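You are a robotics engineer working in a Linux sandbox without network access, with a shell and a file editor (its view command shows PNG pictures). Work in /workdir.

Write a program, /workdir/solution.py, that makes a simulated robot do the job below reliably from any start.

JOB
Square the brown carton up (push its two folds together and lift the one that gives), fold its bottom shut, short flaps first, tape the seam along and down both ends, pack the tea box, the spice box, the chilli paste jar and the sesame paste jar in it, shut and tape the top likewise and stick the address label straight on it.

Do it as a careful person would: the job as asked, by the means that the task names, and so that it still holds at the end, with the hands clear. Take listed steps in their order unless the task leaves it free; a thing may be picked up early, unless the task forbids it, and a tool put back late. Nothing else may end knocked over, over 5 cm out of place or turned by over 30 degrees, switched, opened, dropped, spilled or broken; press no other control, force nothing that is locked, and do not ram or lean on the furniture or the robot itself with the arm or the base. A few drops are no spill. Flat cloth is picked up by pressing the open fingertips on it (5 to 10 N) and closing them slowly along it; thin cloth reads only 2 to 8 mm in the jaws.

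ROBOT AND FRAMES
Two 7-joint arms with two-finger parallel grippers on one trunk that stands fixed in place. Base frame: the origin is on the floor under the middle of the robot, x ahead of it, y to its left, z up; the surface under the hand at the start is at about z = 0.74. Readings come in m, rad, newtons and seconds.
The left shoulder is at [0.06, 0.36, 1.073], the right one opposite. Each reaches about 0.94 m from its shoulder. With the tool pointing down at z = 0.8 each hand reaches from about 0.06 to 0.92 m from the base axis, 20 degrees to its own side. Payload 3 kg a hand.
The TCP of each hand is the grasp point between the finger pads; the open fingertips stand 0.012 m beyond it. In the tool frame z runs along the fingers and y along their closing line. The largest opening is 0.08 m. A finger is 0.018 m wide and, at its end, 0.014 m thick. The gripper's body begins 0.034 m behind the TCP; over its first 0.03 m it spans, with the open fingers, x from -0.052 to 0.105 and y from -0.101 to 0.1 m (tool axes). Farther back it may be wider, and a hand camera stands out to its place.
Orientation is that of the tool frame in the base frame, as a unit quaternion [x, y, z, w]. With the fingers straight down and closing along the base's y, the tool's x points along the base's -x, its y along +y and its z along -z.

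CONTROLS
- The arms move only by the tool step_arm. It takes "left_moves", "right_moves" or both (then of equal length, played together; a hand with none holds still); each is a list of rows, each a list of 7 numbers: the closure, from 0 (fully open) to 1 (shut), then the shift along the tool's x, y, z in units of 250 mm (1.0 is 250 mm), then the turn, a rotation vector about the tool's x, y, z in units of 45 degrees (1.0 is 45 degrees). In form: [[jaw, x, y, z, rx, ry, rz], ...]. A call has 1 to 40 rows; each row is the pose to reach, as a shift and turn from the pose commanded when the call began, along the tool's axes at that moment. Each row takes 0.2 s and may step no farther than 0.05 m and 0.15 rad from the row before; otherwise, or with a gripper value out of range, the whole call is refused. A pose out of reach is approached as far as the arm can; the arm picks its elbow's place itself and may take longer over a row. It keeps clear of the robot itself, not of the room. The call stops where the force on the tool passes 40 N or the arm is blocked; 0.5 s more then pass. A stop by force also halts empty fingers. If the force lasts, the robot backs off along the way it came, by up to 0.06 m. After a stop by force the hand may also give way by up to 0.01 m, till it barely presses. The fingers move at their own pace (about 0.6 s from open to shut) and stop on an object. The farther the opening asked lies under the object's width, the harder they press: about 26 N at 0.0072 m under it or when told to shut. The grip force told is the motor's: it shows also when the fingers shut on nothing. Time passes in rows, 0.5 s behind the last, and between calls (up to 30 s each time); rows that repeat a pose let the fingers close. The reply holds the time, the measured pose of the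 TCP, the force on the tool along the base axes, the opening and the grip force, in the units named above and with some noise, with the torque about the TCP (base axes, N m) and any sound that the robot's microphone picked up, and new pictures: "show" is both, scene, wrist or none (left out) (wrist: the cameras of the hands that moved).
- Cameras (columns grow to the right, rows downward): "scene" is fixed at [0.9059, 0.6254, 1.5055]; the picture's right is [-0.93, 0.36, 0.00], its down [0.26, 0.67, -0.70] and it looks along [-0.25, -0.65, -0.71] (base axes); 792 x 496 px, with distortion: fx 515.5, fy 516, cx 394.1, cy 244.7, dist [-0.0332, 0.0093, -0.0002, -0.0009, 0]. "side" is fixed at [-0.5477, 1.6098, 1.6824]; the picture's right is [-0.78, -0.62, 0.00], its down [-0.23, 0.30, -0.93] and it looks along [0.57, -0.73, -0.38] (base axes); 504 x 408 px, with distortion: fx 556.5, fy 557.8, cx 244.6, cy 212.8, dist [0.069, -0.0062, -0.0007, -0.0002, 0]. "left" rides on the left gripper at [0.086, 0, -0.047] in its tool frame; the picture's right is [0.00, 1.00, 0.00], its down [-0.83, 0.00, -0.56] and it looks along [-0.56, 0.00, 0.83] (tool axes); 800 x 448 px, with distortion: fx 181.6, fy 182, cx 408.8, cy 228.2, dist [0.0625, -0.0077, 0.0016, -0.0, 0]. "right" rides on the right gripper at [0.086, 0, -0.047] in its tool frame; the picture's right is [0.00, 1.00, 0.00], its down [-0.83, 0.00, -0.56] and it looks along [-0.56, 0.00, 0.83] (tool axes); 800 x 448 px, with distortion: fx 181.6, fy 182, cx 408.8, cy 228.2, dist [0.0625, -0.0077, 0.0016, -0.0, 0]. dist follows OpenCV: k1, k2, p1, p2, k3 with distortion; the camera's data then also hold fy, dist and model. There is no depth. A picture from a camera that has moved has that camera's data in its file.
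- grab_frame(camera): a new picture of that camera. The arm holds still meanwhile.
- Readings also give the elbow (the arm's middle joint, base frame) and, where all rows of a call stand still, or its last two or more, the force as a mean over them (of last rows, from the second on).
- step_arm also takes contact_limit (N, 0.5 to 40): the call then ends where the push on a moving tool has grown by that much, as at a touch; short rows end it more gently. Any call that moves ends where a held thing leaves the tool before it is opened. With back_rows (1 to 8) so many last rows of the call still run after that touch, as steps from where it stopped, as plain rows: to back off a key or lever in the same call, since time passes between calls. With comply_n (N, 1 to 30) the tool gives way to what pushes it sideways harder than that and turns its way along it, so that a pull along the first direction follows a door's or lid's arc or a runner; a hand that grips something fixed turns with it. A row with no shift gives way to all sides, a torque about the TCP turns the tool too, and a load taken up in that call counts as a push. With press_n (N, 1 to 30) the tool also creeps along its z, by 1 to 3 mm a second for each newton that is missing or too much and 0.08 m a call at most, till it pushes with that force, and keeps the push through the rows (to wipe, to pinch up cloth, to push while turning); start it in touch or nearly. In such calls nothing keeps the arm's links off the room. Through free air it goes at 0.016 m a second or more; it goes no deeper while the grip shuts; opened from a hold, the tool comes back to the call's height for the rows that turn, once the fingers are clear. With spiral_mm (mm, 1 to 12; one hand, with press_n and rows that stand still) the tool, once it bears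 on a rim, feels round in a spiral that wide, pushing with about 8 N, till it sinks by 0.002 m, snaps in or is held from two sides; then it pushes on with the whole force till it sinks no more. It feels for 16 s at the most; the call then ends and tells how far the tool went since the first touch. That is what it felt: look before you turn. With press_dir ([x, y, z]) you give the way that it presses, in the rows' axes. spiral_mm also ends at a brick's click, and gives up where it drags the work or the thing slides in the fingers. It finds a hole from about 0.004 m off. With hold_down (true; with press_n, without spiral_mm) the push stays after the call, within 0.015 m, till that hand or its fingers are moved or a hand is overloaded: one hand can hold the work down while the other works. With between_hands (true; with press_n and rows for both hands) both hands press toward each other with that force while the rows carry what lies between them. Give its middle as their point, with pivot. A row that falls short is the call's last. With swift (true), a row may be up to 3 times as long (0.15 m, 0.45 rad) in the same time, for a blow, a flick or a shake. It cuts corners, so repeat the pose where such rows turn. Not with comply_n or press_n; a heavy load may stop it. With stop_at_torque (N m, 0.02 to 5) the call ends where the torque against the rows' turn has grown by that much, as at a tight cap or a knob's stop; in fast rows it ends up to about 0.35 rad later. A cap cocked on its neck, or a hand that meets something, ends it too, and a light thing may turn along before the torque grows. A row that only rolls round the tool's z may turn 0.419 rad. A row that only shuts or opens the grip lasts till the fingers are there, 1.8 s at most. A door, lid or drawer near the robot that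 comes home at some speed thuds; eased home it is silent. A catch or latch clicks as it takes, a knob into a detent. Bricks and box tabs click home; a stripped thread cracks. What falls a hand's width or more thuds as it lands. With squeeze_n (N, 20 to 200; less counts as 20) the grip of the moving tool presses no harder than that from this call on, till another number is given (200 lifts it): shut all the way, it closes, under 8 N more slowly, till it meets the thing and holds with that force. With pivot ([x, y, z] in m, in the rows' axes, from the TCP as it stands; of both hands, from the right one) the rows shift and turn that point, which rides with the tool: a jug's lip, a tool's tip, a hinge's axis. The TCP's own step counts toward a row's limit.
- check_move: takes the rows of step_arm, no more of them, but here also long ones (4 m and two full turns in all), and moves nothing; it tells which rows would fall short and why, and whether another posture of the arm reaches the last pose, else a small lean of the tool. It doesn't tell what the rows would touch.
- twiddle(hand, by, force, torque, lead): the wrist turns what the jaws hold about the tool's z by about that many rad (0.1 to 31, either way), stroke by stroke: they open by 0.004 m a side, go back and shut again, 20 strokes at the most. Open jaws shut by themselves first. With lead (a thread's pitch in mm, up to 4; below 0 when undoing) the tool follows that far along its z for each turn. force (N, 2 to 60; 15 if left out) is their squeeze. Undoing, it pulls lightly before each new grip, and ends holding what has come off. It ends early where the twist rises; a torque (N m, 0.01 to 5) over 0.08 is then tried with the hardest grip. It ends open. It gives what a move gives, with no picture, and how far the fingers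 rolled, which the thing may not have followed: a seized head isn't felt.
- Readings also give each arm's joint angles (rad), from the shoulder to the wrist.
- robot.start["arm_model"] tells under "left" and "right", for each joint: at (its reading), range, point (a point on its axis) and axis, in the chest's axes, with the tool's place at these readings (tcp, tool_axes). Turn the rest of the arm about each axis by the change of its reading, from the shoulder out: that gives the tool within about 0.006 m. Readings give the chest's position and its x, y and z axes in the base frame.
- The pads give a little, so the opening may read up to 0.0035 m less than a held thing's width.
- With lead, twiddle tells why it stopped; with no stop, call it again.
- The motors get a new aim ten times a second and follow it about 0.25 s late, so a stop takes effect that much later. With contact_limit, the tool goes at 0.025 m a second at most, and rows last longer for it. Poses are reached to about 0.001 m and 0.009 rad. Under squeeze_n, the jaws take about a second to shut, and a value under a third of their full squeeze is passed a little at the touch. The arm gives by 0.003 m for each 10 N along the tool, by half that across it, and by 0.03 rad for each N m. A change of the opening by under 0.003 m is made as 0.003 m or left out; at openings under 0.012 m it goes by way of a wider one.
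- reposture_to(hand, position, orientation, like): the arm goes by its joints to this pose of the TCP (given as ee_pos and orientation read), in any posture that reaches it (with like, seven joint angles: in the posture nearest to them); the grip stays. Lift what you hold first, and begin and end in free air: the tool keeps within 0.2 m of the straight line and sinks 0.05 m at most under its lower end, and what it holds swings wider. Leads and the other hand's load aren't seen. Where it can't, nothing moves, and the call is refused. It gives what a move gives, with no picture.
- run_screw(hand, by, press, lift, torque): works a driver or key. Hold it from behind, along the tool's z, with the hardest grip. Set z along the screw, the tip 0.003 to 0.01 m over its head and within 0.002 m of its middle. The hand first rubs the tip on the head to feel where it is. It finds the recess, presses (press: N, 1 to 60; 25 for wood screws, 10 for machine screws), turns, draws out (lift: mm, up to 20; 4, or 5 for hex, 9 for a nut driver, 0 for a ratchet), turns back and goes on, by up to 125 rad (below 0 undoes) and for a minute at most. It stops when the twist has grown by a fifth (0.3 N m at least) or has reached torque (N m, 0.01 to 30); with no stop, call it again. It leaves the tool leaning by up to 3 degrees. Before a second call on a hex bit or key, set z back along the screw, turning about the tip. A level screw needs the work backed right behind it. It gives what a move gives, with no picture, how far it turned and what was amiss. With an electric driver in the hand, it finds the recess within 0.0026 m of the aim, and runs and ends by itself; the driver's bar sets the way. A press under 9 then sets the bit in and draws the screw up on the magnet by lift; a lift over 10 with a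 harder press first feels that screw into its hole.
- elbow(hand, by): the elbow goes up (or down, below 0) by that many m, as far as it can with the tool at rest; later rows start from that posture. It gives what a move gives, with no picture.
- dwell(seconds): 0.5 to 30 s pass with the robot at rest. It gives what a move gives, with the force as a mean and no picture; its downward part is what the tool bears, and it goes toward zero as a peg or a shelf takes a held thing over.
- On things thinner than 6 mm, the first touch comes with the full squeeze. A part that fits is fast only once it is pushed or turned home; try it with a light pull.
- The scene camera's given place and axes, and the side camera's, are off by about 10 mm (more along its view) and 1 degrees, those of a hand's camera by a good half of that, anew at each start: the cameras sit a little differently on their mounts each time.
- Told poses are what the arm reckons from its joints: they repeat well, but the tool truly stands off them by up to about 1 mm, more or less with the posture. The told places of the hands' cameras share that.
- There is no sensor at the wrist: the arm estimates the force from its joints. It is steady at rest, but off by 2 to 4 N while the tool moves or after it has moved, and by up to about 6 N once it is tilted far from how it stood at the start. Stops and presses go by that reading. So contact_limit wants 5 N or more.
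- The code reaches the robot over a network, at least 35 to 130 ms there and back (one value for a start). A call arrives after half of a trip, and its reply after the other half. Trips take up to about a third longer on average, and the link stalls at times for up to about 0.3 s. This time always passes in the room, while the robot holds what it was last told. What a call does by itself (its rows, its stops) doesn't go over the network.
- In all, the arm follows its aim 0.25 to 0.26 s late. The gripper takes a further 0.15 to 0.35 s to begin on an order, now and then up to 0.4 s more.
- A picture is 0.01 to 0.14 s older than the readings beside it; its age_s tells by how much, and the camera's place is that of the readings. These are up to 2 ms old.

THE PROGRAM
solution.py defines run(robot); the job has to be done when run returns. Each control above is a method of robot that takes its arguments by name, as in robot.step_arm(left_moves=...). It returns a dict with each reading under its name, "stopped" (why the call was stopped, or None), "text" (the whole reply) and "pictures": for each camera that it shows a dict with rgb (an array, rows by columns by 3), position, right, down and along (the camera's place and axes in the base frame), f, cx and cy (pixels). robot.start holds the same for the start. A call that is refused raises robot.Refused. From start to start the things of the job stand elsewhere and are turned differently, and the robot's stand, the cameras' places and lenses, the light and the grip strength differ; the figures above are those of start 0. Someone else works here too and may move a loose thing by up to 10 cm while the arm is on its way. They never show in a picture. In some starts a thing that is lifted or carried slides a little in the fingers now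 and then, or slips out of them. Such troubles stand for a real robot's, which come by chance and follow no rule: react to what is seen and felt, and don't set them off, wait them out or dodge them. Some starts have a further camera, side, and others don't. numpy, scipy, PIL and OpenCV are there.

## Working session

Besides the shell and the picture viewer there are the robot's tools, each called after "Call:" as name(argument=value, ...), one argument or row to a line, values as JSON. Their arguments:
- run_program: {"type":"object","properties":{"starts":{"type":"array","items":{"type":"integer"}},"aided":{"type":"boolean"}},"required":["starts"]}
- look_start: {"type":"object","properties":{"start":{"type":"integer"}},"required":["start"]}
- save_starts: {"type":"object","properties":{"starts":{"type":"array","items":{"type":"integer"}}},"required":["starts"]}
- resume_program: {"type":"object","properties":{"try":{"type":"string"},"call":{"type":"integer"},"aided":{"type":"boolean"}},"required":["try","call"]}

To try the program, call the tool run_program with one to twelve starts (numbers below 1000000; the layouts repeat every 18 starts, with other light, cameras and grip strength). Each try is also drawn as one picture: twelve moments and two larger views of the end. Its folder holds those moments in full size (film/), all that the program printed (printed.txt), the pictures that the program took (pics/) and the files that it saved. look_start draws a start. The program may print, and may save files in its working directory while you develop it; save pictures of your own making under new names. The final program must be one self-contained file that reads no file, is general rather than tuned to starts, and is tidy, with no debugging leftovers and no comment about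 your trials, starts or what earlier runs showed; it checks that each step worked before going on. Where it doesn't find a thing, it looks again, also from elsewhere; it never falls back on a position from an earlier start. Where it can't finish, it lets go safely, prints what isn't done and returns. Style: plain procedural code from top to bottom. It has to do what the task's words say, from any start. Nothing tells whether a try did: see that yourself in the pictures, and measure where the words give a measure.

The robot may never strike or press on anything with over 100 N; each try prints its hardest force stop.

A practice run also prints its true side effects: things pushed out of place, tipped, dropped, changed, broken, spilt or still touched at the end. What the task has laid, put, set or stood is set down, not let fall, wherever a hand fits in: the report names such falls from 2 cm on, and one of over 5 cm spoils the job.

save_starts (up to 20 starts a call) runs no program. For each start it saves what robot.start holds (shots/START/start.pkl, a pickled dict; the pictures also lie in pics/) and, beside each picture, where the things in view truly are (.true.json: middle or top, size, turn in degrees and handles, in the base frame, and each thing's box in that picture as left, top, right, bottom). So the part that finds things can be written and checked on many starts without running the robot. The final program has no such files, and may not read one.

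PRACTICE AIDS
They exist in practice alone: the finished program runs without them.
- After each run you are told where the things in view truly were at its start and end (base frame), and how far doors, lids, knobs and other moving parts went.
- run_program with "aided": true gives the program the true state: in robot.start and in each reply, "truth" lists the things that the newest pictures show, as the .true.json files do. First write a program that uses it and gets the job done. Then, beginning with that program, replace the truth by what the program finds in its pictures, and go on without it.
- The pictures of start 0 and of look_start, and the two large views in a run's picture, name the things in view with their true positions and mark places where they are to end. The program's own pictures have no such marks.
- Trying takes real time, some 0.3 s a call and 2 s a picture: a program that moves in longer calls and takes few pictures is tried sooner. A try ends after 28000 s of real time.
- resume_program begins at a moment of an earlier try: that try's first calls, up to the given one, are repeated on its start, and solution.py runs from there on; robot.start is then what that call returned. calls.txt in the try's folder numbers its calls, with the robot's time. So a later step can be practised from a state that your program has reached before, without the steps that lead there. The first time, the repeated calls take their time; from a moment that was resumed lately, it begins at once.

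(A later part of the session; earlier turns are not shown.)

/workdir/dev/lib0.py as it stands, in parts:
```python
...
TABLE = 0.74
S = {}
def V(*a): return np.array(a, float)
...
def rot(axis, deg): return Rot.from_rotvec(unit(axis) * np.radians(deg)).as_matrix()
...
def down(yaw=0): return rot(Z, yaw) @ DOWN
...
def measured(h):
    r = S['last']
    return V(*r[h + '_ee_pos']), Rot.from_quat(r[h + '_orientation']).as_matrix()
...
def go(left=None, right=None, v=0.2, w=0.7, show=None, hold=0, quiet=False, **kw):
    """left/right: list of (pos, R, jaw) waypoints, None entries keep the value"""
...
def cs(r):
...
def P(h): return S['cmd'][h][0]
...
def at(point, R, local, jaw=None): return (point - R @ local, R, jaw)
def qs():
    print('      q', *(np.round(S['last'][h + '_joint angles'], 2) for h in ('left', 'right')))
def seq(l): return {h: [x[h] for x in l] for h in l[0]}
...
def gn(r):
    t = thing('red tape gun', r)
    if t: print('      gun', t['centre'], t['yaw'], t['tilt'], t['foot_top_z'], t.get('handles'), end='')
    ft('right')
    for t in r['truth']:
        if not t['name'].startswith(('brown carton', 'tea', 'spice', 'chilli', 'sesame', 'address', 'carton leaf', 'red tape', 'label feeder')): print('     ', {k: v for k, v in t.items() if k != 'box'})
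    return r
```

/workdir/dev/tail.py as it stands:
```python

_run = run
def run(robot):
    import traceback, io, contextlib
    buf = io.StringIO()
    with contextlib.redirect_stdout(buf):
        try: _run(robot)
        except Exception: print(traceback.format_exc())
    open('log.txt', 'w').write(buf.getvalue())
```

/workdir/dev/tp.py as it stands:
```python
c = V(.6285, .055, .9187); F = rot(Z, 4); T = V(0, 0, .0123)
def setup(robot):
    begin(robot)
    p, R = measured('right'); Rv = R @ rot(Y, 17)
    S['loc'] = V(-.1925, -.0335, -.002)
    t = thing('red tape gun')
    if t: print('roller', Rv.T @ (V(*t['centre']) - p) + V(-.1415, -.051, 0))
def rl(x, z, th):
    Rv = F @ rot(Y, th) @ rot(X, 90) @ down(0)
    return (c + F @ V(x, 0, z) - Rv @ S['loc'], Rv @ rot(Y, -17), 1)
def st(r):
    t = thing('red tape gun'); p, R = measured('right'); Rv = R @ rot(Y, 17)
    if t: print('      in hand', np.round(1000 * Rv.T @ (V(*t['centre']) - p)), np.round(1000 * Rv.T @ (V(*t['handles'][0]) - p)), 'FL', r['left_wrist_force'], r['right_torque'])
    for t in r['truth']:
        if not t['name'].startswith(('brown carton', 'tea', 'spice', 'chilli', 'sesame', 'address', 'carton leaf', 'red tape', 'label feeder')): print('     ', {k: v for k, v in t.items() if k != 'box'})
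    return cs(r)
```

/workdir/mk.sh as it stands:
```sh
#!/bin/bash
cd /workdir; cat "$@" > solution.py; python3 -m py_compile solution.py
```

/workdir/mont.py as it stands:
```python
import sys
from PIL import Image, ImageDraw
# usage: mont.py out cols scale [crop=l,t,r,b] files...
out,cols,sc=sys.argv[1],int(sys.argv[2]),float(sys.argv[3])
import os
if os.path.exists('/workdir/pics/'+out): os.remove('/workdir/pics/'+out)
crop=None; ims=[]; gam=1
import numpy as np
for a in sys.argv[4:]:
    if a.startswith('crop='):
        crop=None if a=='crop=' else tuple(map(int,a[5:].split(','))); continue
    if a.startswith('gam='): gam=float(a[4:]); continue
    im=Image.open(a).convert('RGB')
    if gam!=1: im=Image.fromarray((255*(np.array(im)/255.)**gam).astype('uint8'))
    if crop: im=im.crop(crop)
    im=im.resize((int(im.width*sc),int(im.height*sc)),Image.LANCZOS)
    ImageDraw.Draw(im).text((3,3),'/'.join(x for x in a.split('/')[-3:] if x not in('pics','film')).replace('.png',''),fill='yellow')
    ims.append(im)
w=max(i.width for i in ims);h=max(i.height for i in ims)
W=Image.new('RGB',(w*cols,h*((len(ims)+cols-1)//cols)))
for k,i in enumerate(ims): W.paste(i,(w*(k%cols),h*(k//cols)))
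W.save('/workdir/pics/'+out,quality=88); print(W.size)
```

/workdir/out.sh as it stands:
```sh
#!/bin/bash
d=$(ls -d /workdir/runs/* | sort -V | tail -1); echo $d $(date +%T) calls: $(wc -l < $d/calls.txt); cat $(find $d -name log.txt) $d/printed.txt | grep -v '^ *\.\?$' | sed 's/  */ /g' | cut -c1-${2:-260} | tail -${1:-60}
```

Call:
resume_program(
  try="019_start8",
  call=75,
  aided=true,
)

```text
start 8: the program ran to its end; ended at 255 s after 13 calls; force stops 0; side effects: order back bottom is still touched; order gun is still touched; picture: runs/020_start8/film.png
truly, at the start (base frame, m): brown carton middle [0.624, -0.103, 0.742], turned -83.0 degrees; tea box middle [0.631, 0.087, 0.777], turned 116.0 degrees; brown carton inside top [0.579, -0.108, 0.818], turned -83.0 degrees; spice box middle [0.519, 0.193, 0.775], turned 60.0 degrees; chilli paste jar middle [0.805, 0.118, 0.777], turned 128.0 degrees; sesame paste jar middle [0.616, 0.181, 0.773], turned 35.0 degrees; address label middle [0.892, -0.435, 0.815], turned -74.0 degrees; brown carton back bottom flap middle [0.553, -0.262, 0.751], turned to 0.0 degrees (shut 90.0, open 0.0); brown carton back wall middle [0.641, -0.252, 0.751], turned to 178.0 degrees (shut 90.0, open 0.0); brown carton front bottom flap middle [0.535, -0.113, 0.742], turned to 0.0 degrees (shut 90.0, open 0.0); brown carton back top flap middle [0.729, -0.241, 0.751], turned to 0.0 degrees (shut 90.0, open 0.0); brown carton left bottom flap middle [0.536, -0.083, 0.748], turned to 0.0 degrees (shut 90.0, open 0.0); brown carton left wall middle [0.62, -0.073, 0.748], turned to 2.0 degrees (shut 90.0, open 0.0); red tape gun middle [0.678, -0.526, 0.769], turned -5.0 degrees; brown carton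 front top flap middle [0.712, -0.093, 0.742], turned to 0.0 degrees (shut 90.0, open 0.0); brown carton left top flap middle [0.705, -0.063, 0.748], turned to 0.0 degrees (shut 90.0, open 0.0)
truly, at the end (base frame, m): brown carton middle [0.633, -0.023, 0.866], turned 5.0 degrees; tea box middle [0.602, 0.552, 0.777], turned 179.0 degrees; brown carton inside top [0.626, 0.054, 0.911], turned 5.0 degrees; address label middle [0.892, -0.435, 0.815], turned -74.0 degrees; brown carton back bottom flap middle [0.628, 0.093, 0.917], turned to 90.3 degrees (shut 90.0, open 0.0); brown carton back wall middle [0.625, 0.131, 0.866], turned to 92.5 degrees (shut 90.0, open 0.0); red tape gun middle [0.487, 0.04, 1.026], turned 4.0 degrees; brown carton right bottom flap middle [0.697, 0.062, 0.913], turned to 90.0 degrees (shut 90.0, open 0.0); brown carton left bottom flap middle [0.561, 0.046, 0.913], turned to 90.0 degrees (shut 90.0, open 0.0); brown carton front bottom flap middle [0.629, 0.015, 0.917], turned to 90.3 degrees (shut 90.0, open 0.0); brown carton right wall middle [0.735, 0.064, 0.866], turned to 87.5 degrees (shut 90.0, open 0.0); brown carton left wall middle [0.522, 0.044, 0.866], turned to 87.5 degrees (shut 90.0, open 0.0); brown carton back top flap middle [0.625, 0.13, 0.778], turned to 1.2 degrees (shut 90.0, open 0.0); brown carton right top flap middle [0.735, 0.064, 0.781], turned to 0.6 degrees (shut 90.0, open 0.0); brown carton left top flap middle [0.522, 0.044, 0.781], turned to 0.0 degrees (shut 90.0, open 0.0); carton leaflet middle [0.969, -0.089, 0.873], turned -86.0 degrees
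truly, parts that move: brown carton back bottom flap turns from 90 (shut) to 0 (open) degrees: 0 at the start, 0 to 90.3 on the way, 90.3 at the end; brown carton back wall turns from 90 (shut) to 0 (open) degrees: 178 at the start, 92.4 to 178 on the way, 92.5 at the end; brown carton front bottom flap turns from 90 (shut) to 0 (open) degrees: 0 at the start, 0 to 90.3 on the way, 90.3 at the end; brown carton back top flap turns from 90 (shut) to 0 (open) degrees: 0 at the start, -1.2 to 1.2 on the way, 1.2 at the end; brown carton left bottom flap turns from 90 (shut) to 0 (open) degrees: 0 at the start, 0 to 90 on the way, 90 at the end; brown carton left wall turns from 90 (shut) to 0 (open) degrees: 2 at the start, 2 to 87.6 on the way, 87.5 at the end; brown carton front top flap turns from 90 (shut) to 0 (open) degrees: 0 at the start, 0 to 7.7 on the way, 7.5 at the end; brown carton left top flap turns from 90 (shut) to 0 (open) degrees: 0 at the start, 0 to 0 on the way, 0 at the end
```

```bash
cd /workdir && ./out.sh 70 150; d=runs/020_start8/pics; python3 mont.py a.jpg 4 1.3 crop=350,80,670,400 $(ls $d/*scene.png | tail -12)
```

```text
/workdir/runs/020_start8 06:33:13 calls: 88
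roller [-0.1923 -0.0331 -0.0045]
[1] r: [ 777 68 1072] e[2 0 0] a0 F[ 2 0 -5] w22 
 !! ['heard: rip, rip']
 in hand [-51. 17. -5.] [42. -0. -5.] FL [0.7, -0.7, 12.6] [0.29, -0.8, -0.3]
 C[0.632, -0.023, 0.866] y5.0 t90 I[0.625, 0.053, 0.911] lbf=90 fbf=90 bbf=90 rbf=90 ltf=0 btf=1 rtf=1 lw=88 rw=88 bw=92
[2] r: [ 774 68 1113] e[2 1 1] a1 F[ 0 0 -5] w22 
 in hand [-51. 18. -5.] [42. 0. -6.] FL [0.9, -1.2, 12.5] [0.31, -0.28, -0.31]
 C[0.632, -0.023, 0.866] y5.0 t90 I[0.625, 0.053, 0.911] lbf=90 fbf=90 bbf=90 rbf=90 ltf=0 btf=1 rtf=1 lw=88 rw=88 bw=92
[3] r: [ 730 64 1126] e[2 1 2] a1 F[-2 0 -7] w22 
 in hand [-51. 18. -5.] [42. 0. -6.] FL [0.5, -0.8, 12.5] [0.47, 0.08, -0.25]
 C[0.632, -0.023, 0.866] y5.0 t90 I[0.625, 0.053, 0.911] lbf=90 fbf=90 bbf=90 rbf=90 ltf=0 btf=1 rtf=1 lw=88 rw=88 bw=92
[4] l: [573 52 934] e[0 0 0] a0 F[ 1 -1 12] w59 r: [ 706 63 1125] e[2 1 3] a1 F[-1 0 -3] w22 
 !! ['heard: rip']
 in hand [-51. 18. -6.] [42. -0. -6.] FL [1.3, -1.4, 11.8] [0.24, 0.16, -0.03]
 C[0.632, -0.023, 0.866] y5.0 t90 I[0.625, 0.053, 0.911] lbf=90 fbf=90 bbf=90 rbf=90 ltf=0 btf=1 lw=88 rw=88 bw=92
[5] l: [573 52 934] e[0 0 0] a0 F[ 1 -2 12] w59 r: [ 700 62 1116] e[2 0 2] a1 F[ 0 -1 -6] w22 
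 !! ['heard: rip']
 in hand [-52. 18. -5.] [42. 0. -5.] FL [1.0, -1.6, 11.9] [0.4, 0.12, 0.15]
 C[0.632, -0.023, 0.866] y5.0 t90 I[0.625, 0.053, 0.911] lbf=90 fbf=90 bbf=90 rbf=90 ltf=0 btf=1 lw=88 rw=88 bw=92
[6] l: [625 168 984] e[ 1 1 -4] a0 F[1 1 0] w80 
 in hand [-51. 18. -5.] [43. -0. -6.] FL [1.3, 1.4, -0.5] [0.31, 0.07, -0.17]
 C[0.632, -0.023, 0.866] y5.0 t90 I[0.625, 0.053, 0.911] bbf=90 rbf=90 lbf=90 fbf=90 ltf=0 btf=1 rtf=1 rw=88 lw=88 bw=92
[7] l: [625 117 934] e[0 0 4] a1 F[-3 -2 22] w80 
 in hand [-51. 17. -5.] [43. 0. -5.] FL [-3.2, -1.6, 22.5] [0.24, -0.08, -0.07]
 C[0.632, -0.023, 0.866] y5.0 t90 I[0.625, 0.053, 0.911] bbf=90 rbf=90 lbf=90 fbf=90 ltf=0 btf=1 rtf=1 rw=88 lw=88 bw=92
[8] l: [625 117 934] e[0 0 4] a1 F[-3 -1 22] w80 r: [ 489 46 1126] e[ 1 -1 6] a1 F[-3 1 -8] w22 
 !! ['heard: rip, rip, rip']
 in hand [-52. 17. -5.] [42. -1. -5.] FL [-2.9, -1.2, 22.5] [0.33, -0.01, -0.39]
 C[0.632, -0.023, 0.866] y5.0 t90 I[0.625, 0.053, 0.911] bbf=90 rbf=90 lbf=90 fbf=90 ltf=0 btf=1 rtf=1 rw=88 lw=88 bw=92
[9] l: [625 118 934] e[0 1 4] a0 F[-3 -1 22] w80 r: [ 343 34 1025] e[ 0 -3 8] a1 F[-2 2 -7] w22 
 in hand [-51. 17. -5.] [42. -1. -6.] FL [-3.1, -1.3, 22.4] [0.4, 0.24, -0.2]
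 C[0.632, -0.023, 0.866] y5.0 t90 I[0.625, 0.053, 0.911] bbf=90 rbf=90 lbf=90 fbf=90 ltf=0 btf=1 rtf=1 rw=88 lw=88 bw=92
[10] l: [626 118 934] e[1 1 4] a0 F[ 0 -1 22] w80 r: [341 35 980] e[-2 -2 9] a1 F[-6 2 -8] w22 
 !! ['heard: rip']
 in hand [-51. 17. -5.] [42. 0. -6.] FL [-0.3, -1.3, 21.9] [0.36, 0.33, -0.2]
 C[0.633, -0.023, 0.866] y5.0 t90 I[0.626, 0.054, 0.911] bbf=90 rbf=90 lbf=90 fbf=90 ltf=0 btf=1 rtf=1 rw=88 lw=88 bw=92
 q [-1.87 -0.63 2.04 2.03 1.39 1.14 -2.08] [-1.09 0.26 1.82 2.74 2.4 0.96 -1.1 ]
[11] l: [626 118 934] e[1 1 4] a0 F[-1 -1 22] w80 r: [ 385 38 1031] e[ 0 -2 8] a1 F[-2 1 -7] w22 
 !! ['heard: rip']
 in hand [-52. 16. -6.] [42. 0. -6.] FL [-0.6, -1.3, 22.0] [0.18, 0.37, -0.38]
 C[0.633, -0.023, 0.866] y5.0 t90 I[0.626, 0.054, 0.911] bbf=90 rbf=90 lbf=90 fbf=90 ltf=0 btf=1 rtf=1 rw=88 lw=88 bw=92
[12] l: [626 118 934] e[1 1 4] a0 F[ 0 -1 22] w80 r: [ 419 41 1053] e[ 0 -1 7] a1 F[-4 -1 -8] w22 
 !! ['heard: snap']
 in hand [-52. 16. -6.] [42. -0. -6.] FL [-0.4, -1.2, 22.1] [0.4, 0.52, -0.22]
 C[0.633, -0.023, 0.866] y5.0 t90 I[0.626, 0.054, 0.911] bbf=90 rbf=90 lbf=90 fbf=90 ltf=0 btf=1 rtf=1 rw=88 lw=88 bw=92
[13] l: [626 118 934] e[1 1 4] a0 F[ 0 -1 22] w80 r: [ 449 43 1065] e[-1 -1 6] a2 F[-6 0 -9] w22 
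 in hand [-52. 16. -6.] [42. 1. -6.] FL [-0.1, -1.3, 22.0] [0.21, 0.95, -0.32]
 C[0.633, -0.023, 0.866] y5.0 t90 I[0.626, 0.054, 0.911] bbf=90 rbf=90 lbf=90 fbf=90 ltf=0 btf=1 rtf=1 rw=88 lw=88 bw=92
(1664, 1248)
```

View /workdir/pics/a.jpg

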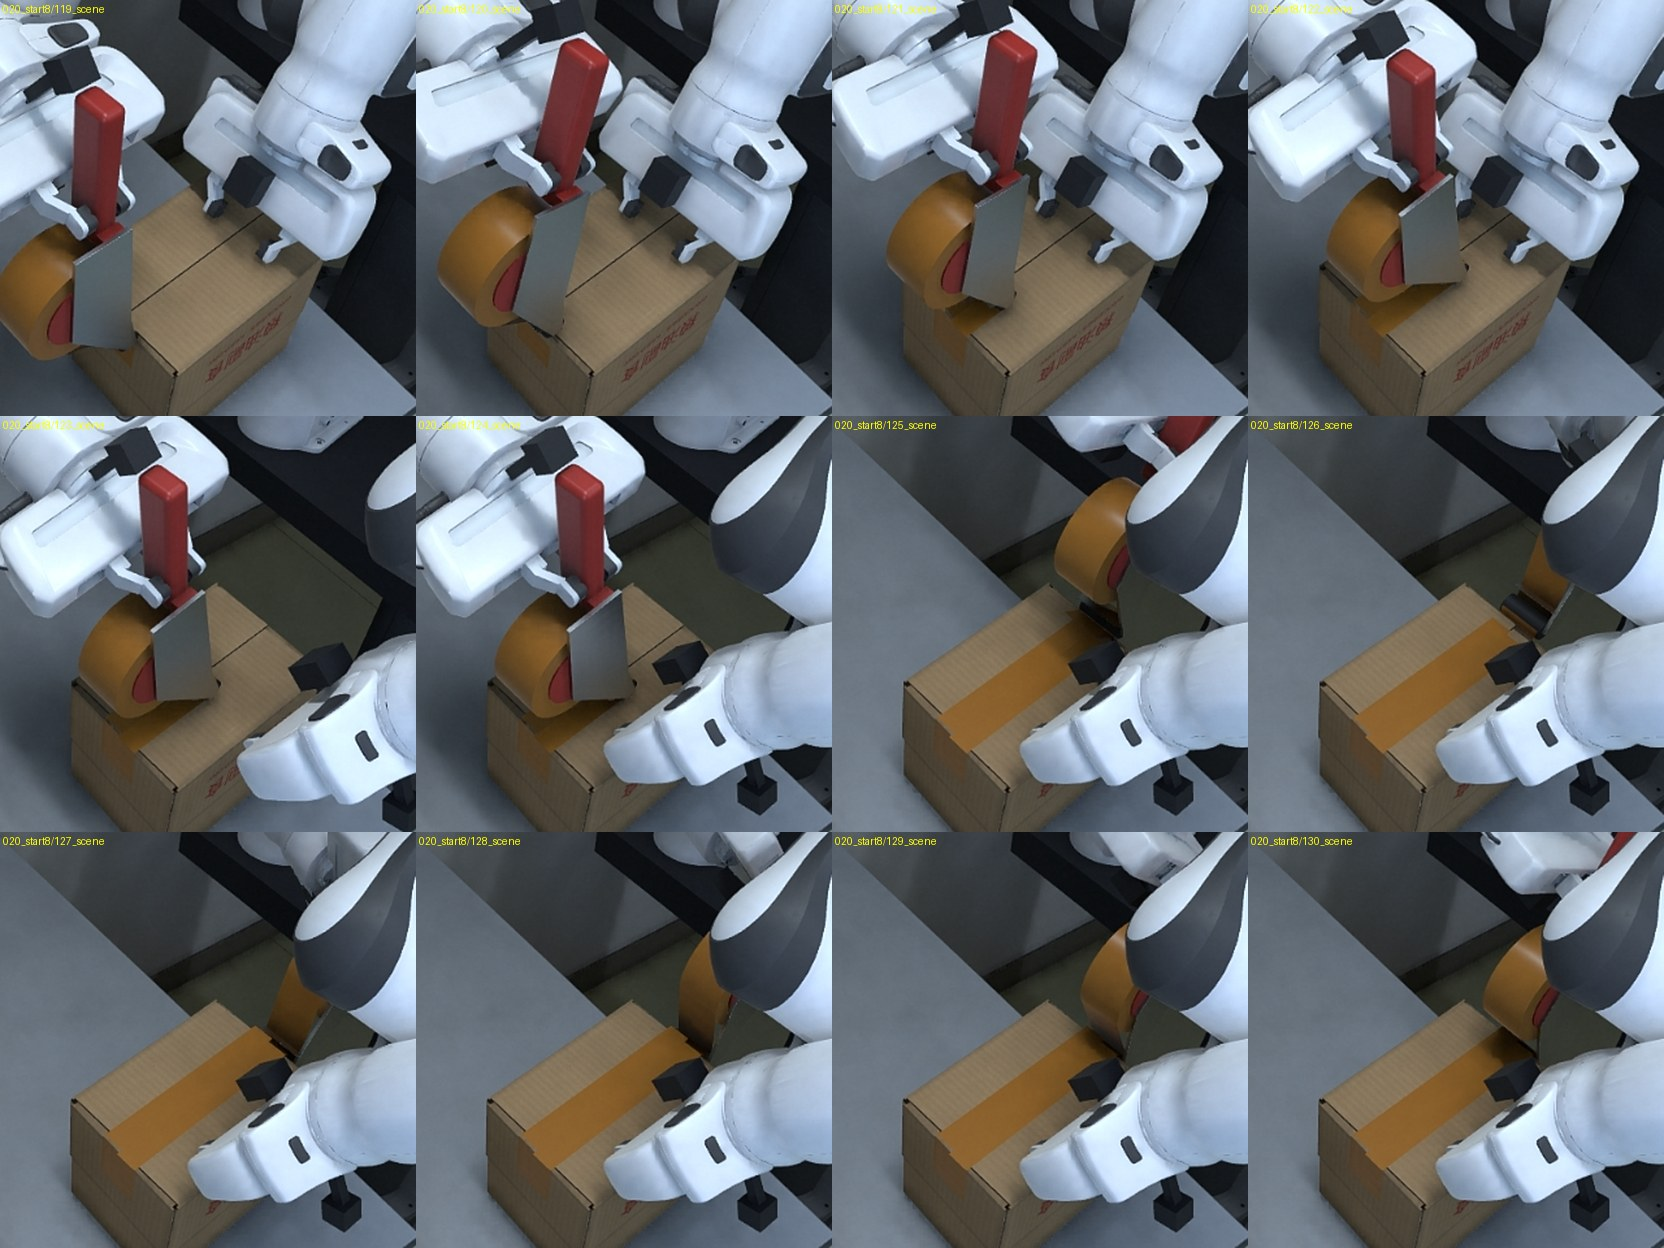

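```bash
cd /workdir && cat > dev/e4.py <<'EOF'
def run(robot):
    setup(robot)
    go(right=[rl(-.16, -.045, 55), rl(-.17, .06, 70)], v=.08)
    go(right=[(V(.5, -.3, 1.15),)], left=(P('left') + V(0, .02, .1),), v=.1)
    go(left=(c + V(-.14, .03, .02), rot(Y, -25) @ down(-20), 0), show='wrist')
    go(left=[(c + V(-.2, .08, .0), rot(Z, -40) @ rot(Y, -60) @ down(0))], show='wrist')
    go(left=[(c + V(-.1, .1, .1), down(-60)), (c + V(.1, .02, .05), down(-170))], show='both')
    G = rot(Z, -5); g = V(.678, -.526, .769) + G @ V(-.05, -.017, 0)
    go(left=(V(.6, .35, 1.05), down(0)), right=[(V(.6, -.45, 1.1),), (g + V(0, 0, .15), down(-5) @ rot(Y, -17))], v=.1, w=.5)
    gn(go(right=(g - Z * .005,), v=.04, show='both'))
    gn(go(right=[(None, None, .3)] * 4 + [(g + Z * .25,)], show='both'))
    m = V(.6285, .054, TABLE + .126)
    def hands(c, M, gap):
        return dict(left=(c + M @ V(0, gap, 0), M @ rot(X, -90) @ down(0), .2), right=(c + M @ V(0, -gap, 0), M @ rot(X, 90) @ down(0), .2))
    F5 = rot(Z, 5)
    go(**hands(m + V(0,0,.1), F5, .14)); qs()
    cs(go(**hands(m, F5, .11), v=.1, show='scene'))
    cs(go(**hands(m, F5, .078 + .0123 - .003), v=.04, show='scene'))
    m2 = V(.6, .08, TABLE + .0535)
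    cs(go(**seq([hands(m + V(0,0,.06), F5, .0873)] + [hands(m2 + V(0,0,.13), rot(Y, a), .0873) for a in (60, 120, 180)]), v=.1, w=.5, show='scene')); qs()
    cs(go(**hands(m2 + Z * .075, rot(Y, 180), .0873), v=.04, show='scene'))
EOF
./mk.sh dev/lib0.py dev/tp.py dev/e4.py dev/tail.py
```

```text
(no output)
```

Call:
resume_program(
  try="020_start8",
  call=88,
  aided=true,
)

```text
start 8: the program ran to its end; ended at 296 s after 15 calls; force stops 2, the hardest at 57 N; side effects: none; picture: runs/021_start8/film.png
truly, at the start (base frame, m): brown carton middle [0.624, -0.103, 0.742], turned -83.0 degrees; tea box middle [0.631, 0.087, 0.777], turned 116.0 degrees; brown carton inside top [0.579, -0.108, 0.818], turned -83.0 degrees; spice box middle [0.519, 0.193, 0.775], turned 60.0 degrees; chilli paste jar middle [0.805, 0.118, 0.777], turned 128.0 degrees; sesame paste jar middle [0.616, 0.181, 0.773], turned 35.0 degrees; address label middle [0.892, -0.435, 0.815], turned -74.0 degrees; brown carton back bottom flap middle [0.553, -0.262, 0.751], turned to 0.0 degrees (shut 90.0, open 0.0); brown carton back wall middle [0.641, -0.252, 0.751], turned to 178.0 degrees (shut 90.0, open 0.0); brown carton front bottom flap middle [0.535, -0.113, 0.742], turned to 0.0 degrees (shut 90.0, open 0.0); brown carton back top flap middle [0.729, -0.241, 0.751], turned to 0.0 degrees (shut 90.0, open 0.0); brown carton left bottom flap middle [0.536, -0.083, 0.748], turned to 0.0 degrees (shut 90.0, open 0.0); brown carton left wall middle [0.62, -0.073, 0.748], turned to 2.0 degrees (shut 90.0, open 0.0); red tape gun middle [0.678, -0.526, 0.769], turned -5.0 degrees; brown carton front top flap middle [0.712, -0.093, 0.742], turned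 to 0.0 degrees (shut 90.0, open 0.0); brown carton left top flap middle [0.705, -0.063, 0.748], turned to 0.0 degrees (shut 90.0, open 0.0)
truly, at the end (base frame, m): brown carton middle [0.619, -0.005, 0.866], turned 10.0 degrees; tea box middle [0.602, 0.552, 0.777], turned 179.0 degrees; brown carton inside top [0.606, 0.07, 0.911], turned 10.0 degrees; spice box middle [0.503, 0.599, 0.775], turned 0.0 degrees; sesame paste jar middle [0.7, 0.549, 0.773], turned 35.0 degrees; address label middle [0.892, -0.435, 0.815], turned -74.0 degrees; brown carton back wall middle [0.599, 0.147, 0.866], turned to 92.5 degrees (shut 90.0, open 0.0); brown carton front bottom flap middle [0.612, 0.032, 0.918], turned to 88.8 degrees (shut 90.0, open 0.0); brown carton back bottom flap middle [0.606, 0.109, 0.918], turned to 88.6 degrees (shut 90.0, open 0.0); brown carton back top flap middle [0.599, 0.148, 0.778], turned to -0.5 degrees (shut 90.0, open 0.0); brown carton left bottom flap middle [0.542, 0.058, 0.913], turned to 89.7 degrees (shut 90.0, open 0.0); brown carton front top flap middle [0.618, -0.001, 0.778], turned to 6.9 degrees (shut 90.0, open 0.0); brown carton right bottom flap middle [0.676, 0.084, 0.913], turned to 89.7 degrees (shut 90.0, open 0.0); brown carton left wall middle [0.504, 0.053, 0.866], turned to 87.5 degrees (shut 90.0, open 0.0); brown carton right wall middle [0.714, 0.089, 0.866], turned to 87.5 degrees (shut 90.0, open 0.0); brown carton right top flap middle [0.714, 0.089, 0.781], turned to 0.6 degrees (shut 90.0, open 0.0)
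truly, parts that move: brown carton back bottom flap turns from 90 (shut) to 0 (open) degrees: 0 at the start, 0 to 90 on the way, 88.6 at the end; brown carton back wall turns from 90 (shut) to 0 (open) degrees: 178 at the start, 92.5 to 178 on the way, 92.5 at the end; brown carton front bottom flap turns from 90 (shut) to 0 (open) degrees: 0 at the start, 0 to 90 on the way, 88.8 at the end; brown carton back top flap turns from 90 (shut) to 0 (open) degrees: 0 at the start, -0.5 to 1.6 on the way, -0.5 at the end; brown carton left bottom flap turns from 90 (shut) to 0 (open) degrees: 0 at the start, 0 to 89.7 on the way, 89.7 at the end; brown carton left wall turns from 90 (shut) to 0 (open) degrees: 2 at the start, 2 to 87.5 on the way, 87.5 at the end; brown carton front top flap turns from 90 (shut) to 0 (open) degrees: 0 at the start, 0 to 6.9 on the way, 6.9 at the end; brown carton left top flap turns from 90 (shut) to 0 (open) degrees: 0 at the start, 0 to 0 on the way, 0 at the end
```

```bash
cd /workdir && ./out.sh 70 150; d=runs/021_start8/pics; python3 mont.py a.jpg 2 1 $(ls $d/*left.png | tail -n +2 | head -3) $(ls $d/*scene.png | tail -1)
```

```text
/workdir/runs/021_start8 06:35:51 calls: 103
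roller [-0.1931 -0.0346 -0.0051]
[1] r: [ 424 42 1171] e[0 0 0] a1 F[-1 0 -8] w22 
[2] l: [ 625 136 1025] e[ 0 -1 -10] a1 F[ 1 -1 0] w80 r: [ 503 -301 1150] e[ 3 -1 0] a1 F[-1 -1 -8] w22 
[3] l: [488 85 930] e[-1 0 -8] a1 F[3 0 3] w80 
[4] l: [428 135 911] e[-1 0 -8] a1 F[ 2 -2 -1] w80 
[5] l: [699 86 965] e[ -1 -1 -11] a1 F[0 1 1] w80 
[6] l: [729 75 958] e[ 0 0 -10] a1 F[1 1 2] w80 
[7] l: [698 142 977] e[ 64 -135 -51] a83 F[1 3 1] w80 r: [ 530 -343 1132] e[-44 67 19] a1 F[-1 1 -7] w22 stopped in row 11 (right hand): the arm was b
 !! ['the right forearm leant on something, up to 82 N', 'hardest press of base, trunk or arm so far: 64 N']
[8] r: [ 530 -349 1120] e[-71 138 261] a0 F[-2 -1 -8] w22 stopped in row 4 (right hand): the arm was blocked (forearm on somethi 
 !! ['the right forearm leant on something, up to 66 N', 'hardest press of base, trunk or arm so far: 66 N']
 gun [0.565, -0.352, 1.078] 5.0 90 [0.912, 1.243] [[0.517, -0.356, 1.16]] FT [-2.0, -0.7, -7.5] [0.24, 0.11, -0.14] 34.0 0.022
[9] r: [ 550 -388 1100] e[-77 150 81] a0 F[-2 0 -2] w56 stopped in row 7 (right hand): the arm was blocked (forearm on somethi 
 !! ['the right forearm leant on something, up to 23 N', 'heard: thud', 'hardest press of base, trunk or arm so far: 66 N']
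 FT [-1.8, 0.2, -2.5] [0.18, 0.03, -0.26] 0.0 0.056
[10] l: [686 149 977] e[ 57 -36 9] a104 F[1 1 2] w64 r: [ 562 -349 1081] e[ -64 -215 94] a51 F[-1 0 -5] w64 stopped in row 4 (right hand): the arm was
 !! ['the right forearm leant on something, up to 20 N', 'hardest press of base, trunk or arm so far: 66 N']
 q [-2.08 -0.89 2. 1.48 0.92 1.53 -2.17] [-1.72 0.75 1.52 2.22 0.63 1.16 0.6 ]
[11] l: [685 147 976] e[ 62 -16 104] a119 F[1 0 0] w64 r: [ 563 -347 1079] e[ -71 -276 202] a58 F[ 0 1 -3] w64 stopped in row 2 (right hand): the arm 
 !! ['the right forearm leant on something, up to 35 N', 'hardest press of base, trunk or arm so far: 66 N']
 C[0.632, -0.022, 0.866] y5.0 t90 I[0.625, 0.054, 0.911] bbf=89 fbf=89 rbf=90 lbf=90 rtf=1 btf=2 rw=88 lw=88 bw=92
[12] l: [676 146 961] e[44 4 75] a86 F[0 2 0] w64 r: [ 572 -304 1049] e[ -51 -213 144] a42 F[-2 0 -4] w64 stopped in row 9 (right hand): the arm was b
 !! ['the right forearm leant on something, up to 32 N', 'hardest press of base, trunk or arm so far: 66 N']
 C[0.632, -0.022, 0.866] y5.0 t90 I[0.625, 0.054, 0.911] bbf=89 fbf=89 rbf=90 lbf=90 rtf=1 btf=2 rw=88 lw=88 bw=92
[13] l: [649 147 958] e[36 -4 33] a57 F[ 3 -1 0] w64 r: [ 613 -130 971] e[ -10 -106 46] a5 F[-2 1 -3] w64 stopped in row 14 (left hand): the force on 
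 !! ['hardest press of base, trunk or arm so far: 66 N']
 C[0.612, -0.027, 0.866] y7.0 t90 I[0.602, 0.049, 0.911] bbf=89 fbf=89 rbf=90 lbf=90 btf=-0 rtf=1 rw=88 lw=88 bw=92
 q [-2.45 -0.81 2.3 1.71 1.6 1.94 -1.32] [-1.05 1.13 1.28 2.12 0.72 0.74 -0.32]
[14] l: [611 161 888] e[-1 -2 -2] a0 F[ 2 0 -2] w64 r: [604 -37 893] e[ 1 -1 0] a0 F[-4 2 -3] w64 
 !! ['hardest press of base, trunk or arm so far: 66 N']
[15] l: [606 169 875] e[6 1 7] a14 F[ 2 0 -2] w64 r: [609 -21 892] e[ 9 -14 23] a16 F[-2 0 -3] w64 stopped in row 5 (right hand): the force on the too
 !! ['hardest press of base, trunk or arm so far: 66 N']
 C[0.619, -0.005, 0.866] y10.0 t90 I[0.606, 0.07, 0.911] fbf=89 bbf=89 lbf=90 rbf=90 btf=-0 ftf=7 lw=88 rw=88 bw=92
(1600, 992)
```

View /workdir/pics/a.jpg

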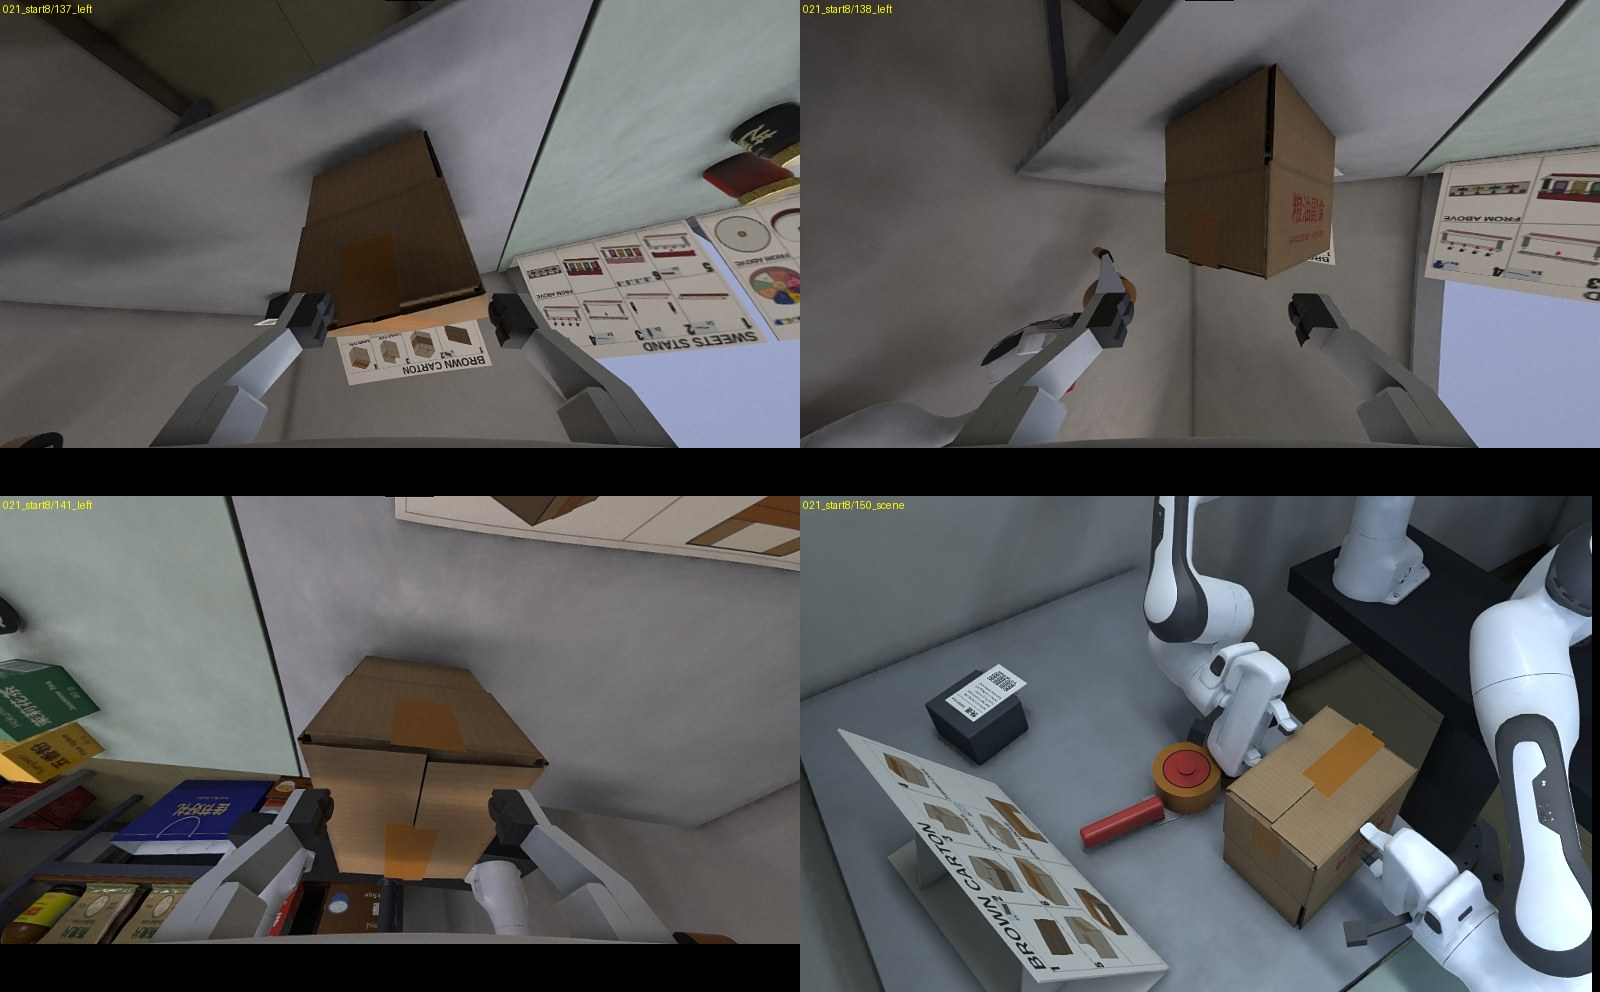

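```bash
cd /workdir && ls runs/021_start8/pics/*.png | xargs -n1 basename | tr '\n' ' '; python3 mont.py a.jpg 3 3.2 gam=0.8 crop=400,200,570,370 runs/020_start8/pics/130_scene.png runs/021_start8/pics/141_scene.png crop=340,180,510,350 runs/021_start8/pics/141_left.png crop=340,130,510,300 runs/021_start8/pics/138_left.png crop=290,200,460,370 runs/021_start8/pics/137_left.png crop=420,200,590,370 runs/021_start8/pics/150_scene.png
```

```text
134_left.png 134_right.png 134_scene.png 137_left.png 138_left.png 141_left.png 141_scene.png 144_right.png 144_scene.png 150_scene.png (1632, 1088)
```

View /workdir/pics/a.jpg

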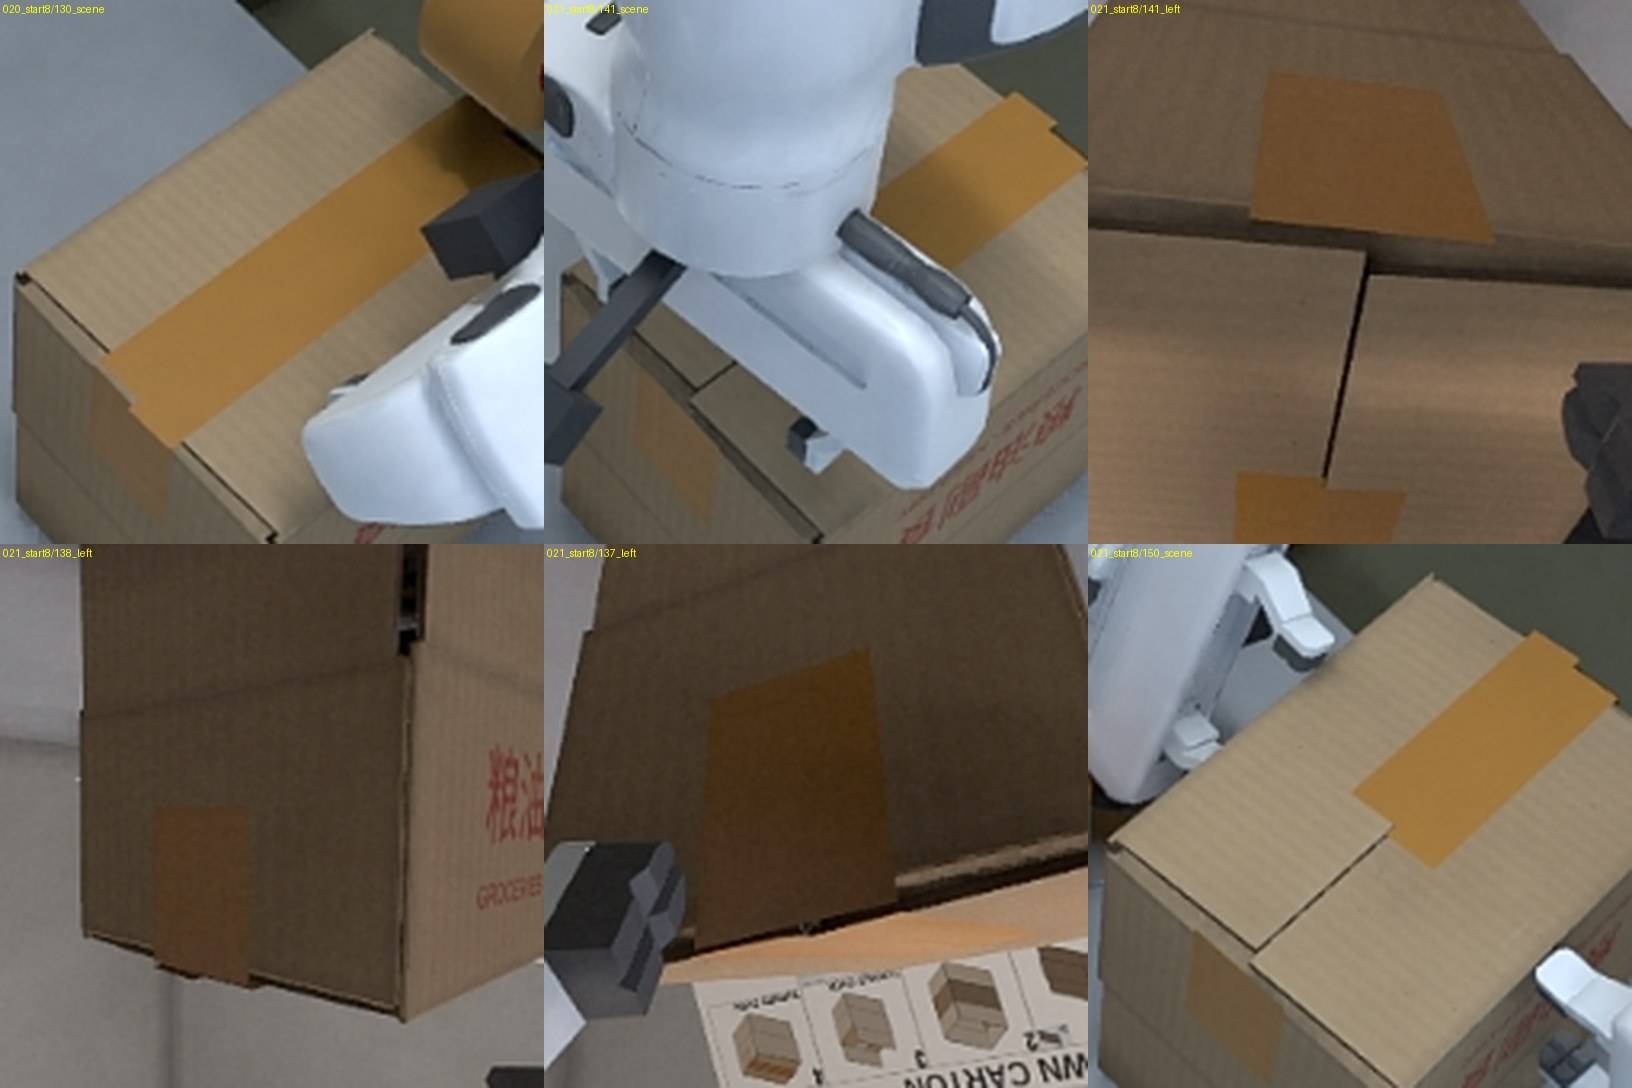

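```bash
cd /workdir && ls runs/021_start8/film; sed -n 88,96p runs/021_start8/calls.txt; python3 mont.py a.jpg 3 2.2 gam=0.8 crop=380,160,620,380 runs/021_start8/pics/134_scene.png runs/021_start8/film/0[0-4]*.png
```

```text
00_211s.png
01_223s.png
02_223s.png
03_240s.png
04_254s.png
05_271s.png
06_271s.png
07_272s.png
08_281s.png
09_296s.png
10_296s.png
11_296s.png
88 254.2 s step_arm
89 257.5 s step_arm
90 261.7 s step_arm
91 264.1 s step_arm
92 266.0 s step_arm
93 270.6 s step_arm
94 271.8 s step_arm
95 276.0 s step_arm
96 278.0 s step_arm
(1584, 968)
```

View /workdir/pics/a.jpg

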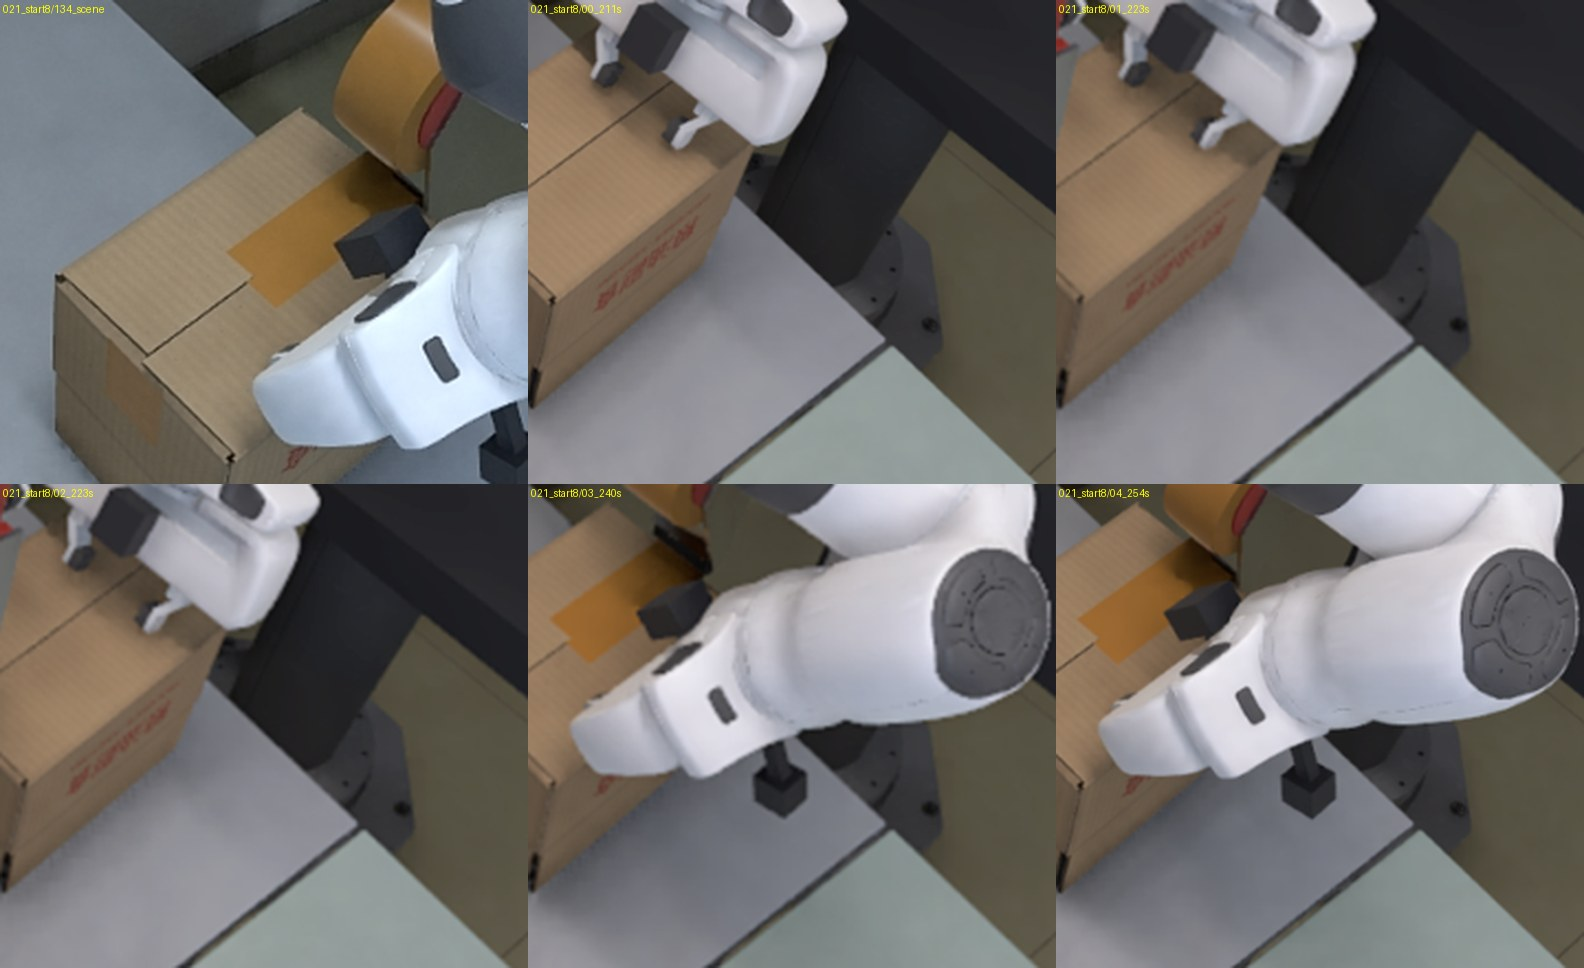

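```bash
cd /workdir && cat >> dev/lib0.py <<'EOF'
def ok(r):
    if r['stopped']: raise RuntimeError(r['stopped'])
    return r
def elb(h, by):
    r = S['robot'].elbow(hand=h, by=by); S['last'] = r; S['cmd'][h] = measured(h); S['n'] = S.get('n', 0) + 1
    print('      elbow', h, r[h + '_elbow'], r[h + '_joint angles'], r['t'], r['stopped'])
EOF
cat > dev/e4.py <<'EOF'
def run(robot):
    setup(robot)
    print(robot.start['right_elbow'], robot.start['left_elbow'], robot.start['t']); qs()
    elb('right', .2)
    G = rot(Z, -5); g = V(.678, -.526, .769) + G @ V(-.05, -.017, 0)
    ok(go(left=(V(.6, .35, 1.05), down(0)), right=[(V(.6, -.3, 1.0), down(-5) @ rot(Y, -17)), (g + V(0, 0, .15),)], v=.1, w=.5)); qs()
    elb('right', .2); elb('left', .2)
    gn(ok(go(right=(g - Z * .004,), v=.04, show='both')))
    gn(ok(go(right=[(None, None, .3)] * 4 + [(g + Z * .25,)], show='both')))
    m = V(.6285, .054, TABLE + .085)
    def hands(c, M, gap, t=0):
        return dict(left=at(c + M @ V(0, gap, 0), M @ rot(X, -90 + t) @ down(-90), T, .2), right=at(c + M @ V(0, -gap, 0), M @ rot(X, 90 - t) @ down(90), T, .2))
    F5 = rot(Z, 5); M0 = rot(Y, 90)
    print([robot.check_move(right_moves=[[0, 0, 0, 0, 0, 0, 1]])['text']])
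    m = V(.6285, .054, TABLE + .115)
    H = lambda c, M, gap: dict(left=at(c + M @ V(0, gap, 0), M @ rot(X, -90) @ down(0), T, .2), right=at(c + M @ V(0, -gap, 0), M @ rot(X, 90) @ down(0), T, .2))
    m = V(.6285, .054, TABLE + .085)
    ok(go(**H(m + V(0,0,.14), F5 @ rot(Y, 90), .14))); qs()
    for M in (rot(Y, 180), rot(Y, 260), rot(Y, 180), rot(Y, 90), rot(Y, 0), rot(Y, -80)):
        go(**H(m + V(0,0,.14), F5 @ M, .14)); qs()
EOF
./mk.sh dev/lib0.py dev/tp.py dev/e4.py dev/tail.py; python3 - <<'EOF'
from kin import *
print(rot(X,90)@down(0)); print(rot(Y,90)@rot(X,90)@down(0))
EOF
```

```text
[[-1.  0.  0.]
 [ 0.  0.  1.]
 [ 0.  1. -0.]]
[[-0.  1. -0.]
 [ 0.  0.  1.]
 [ 1.  0. -0.]]
```

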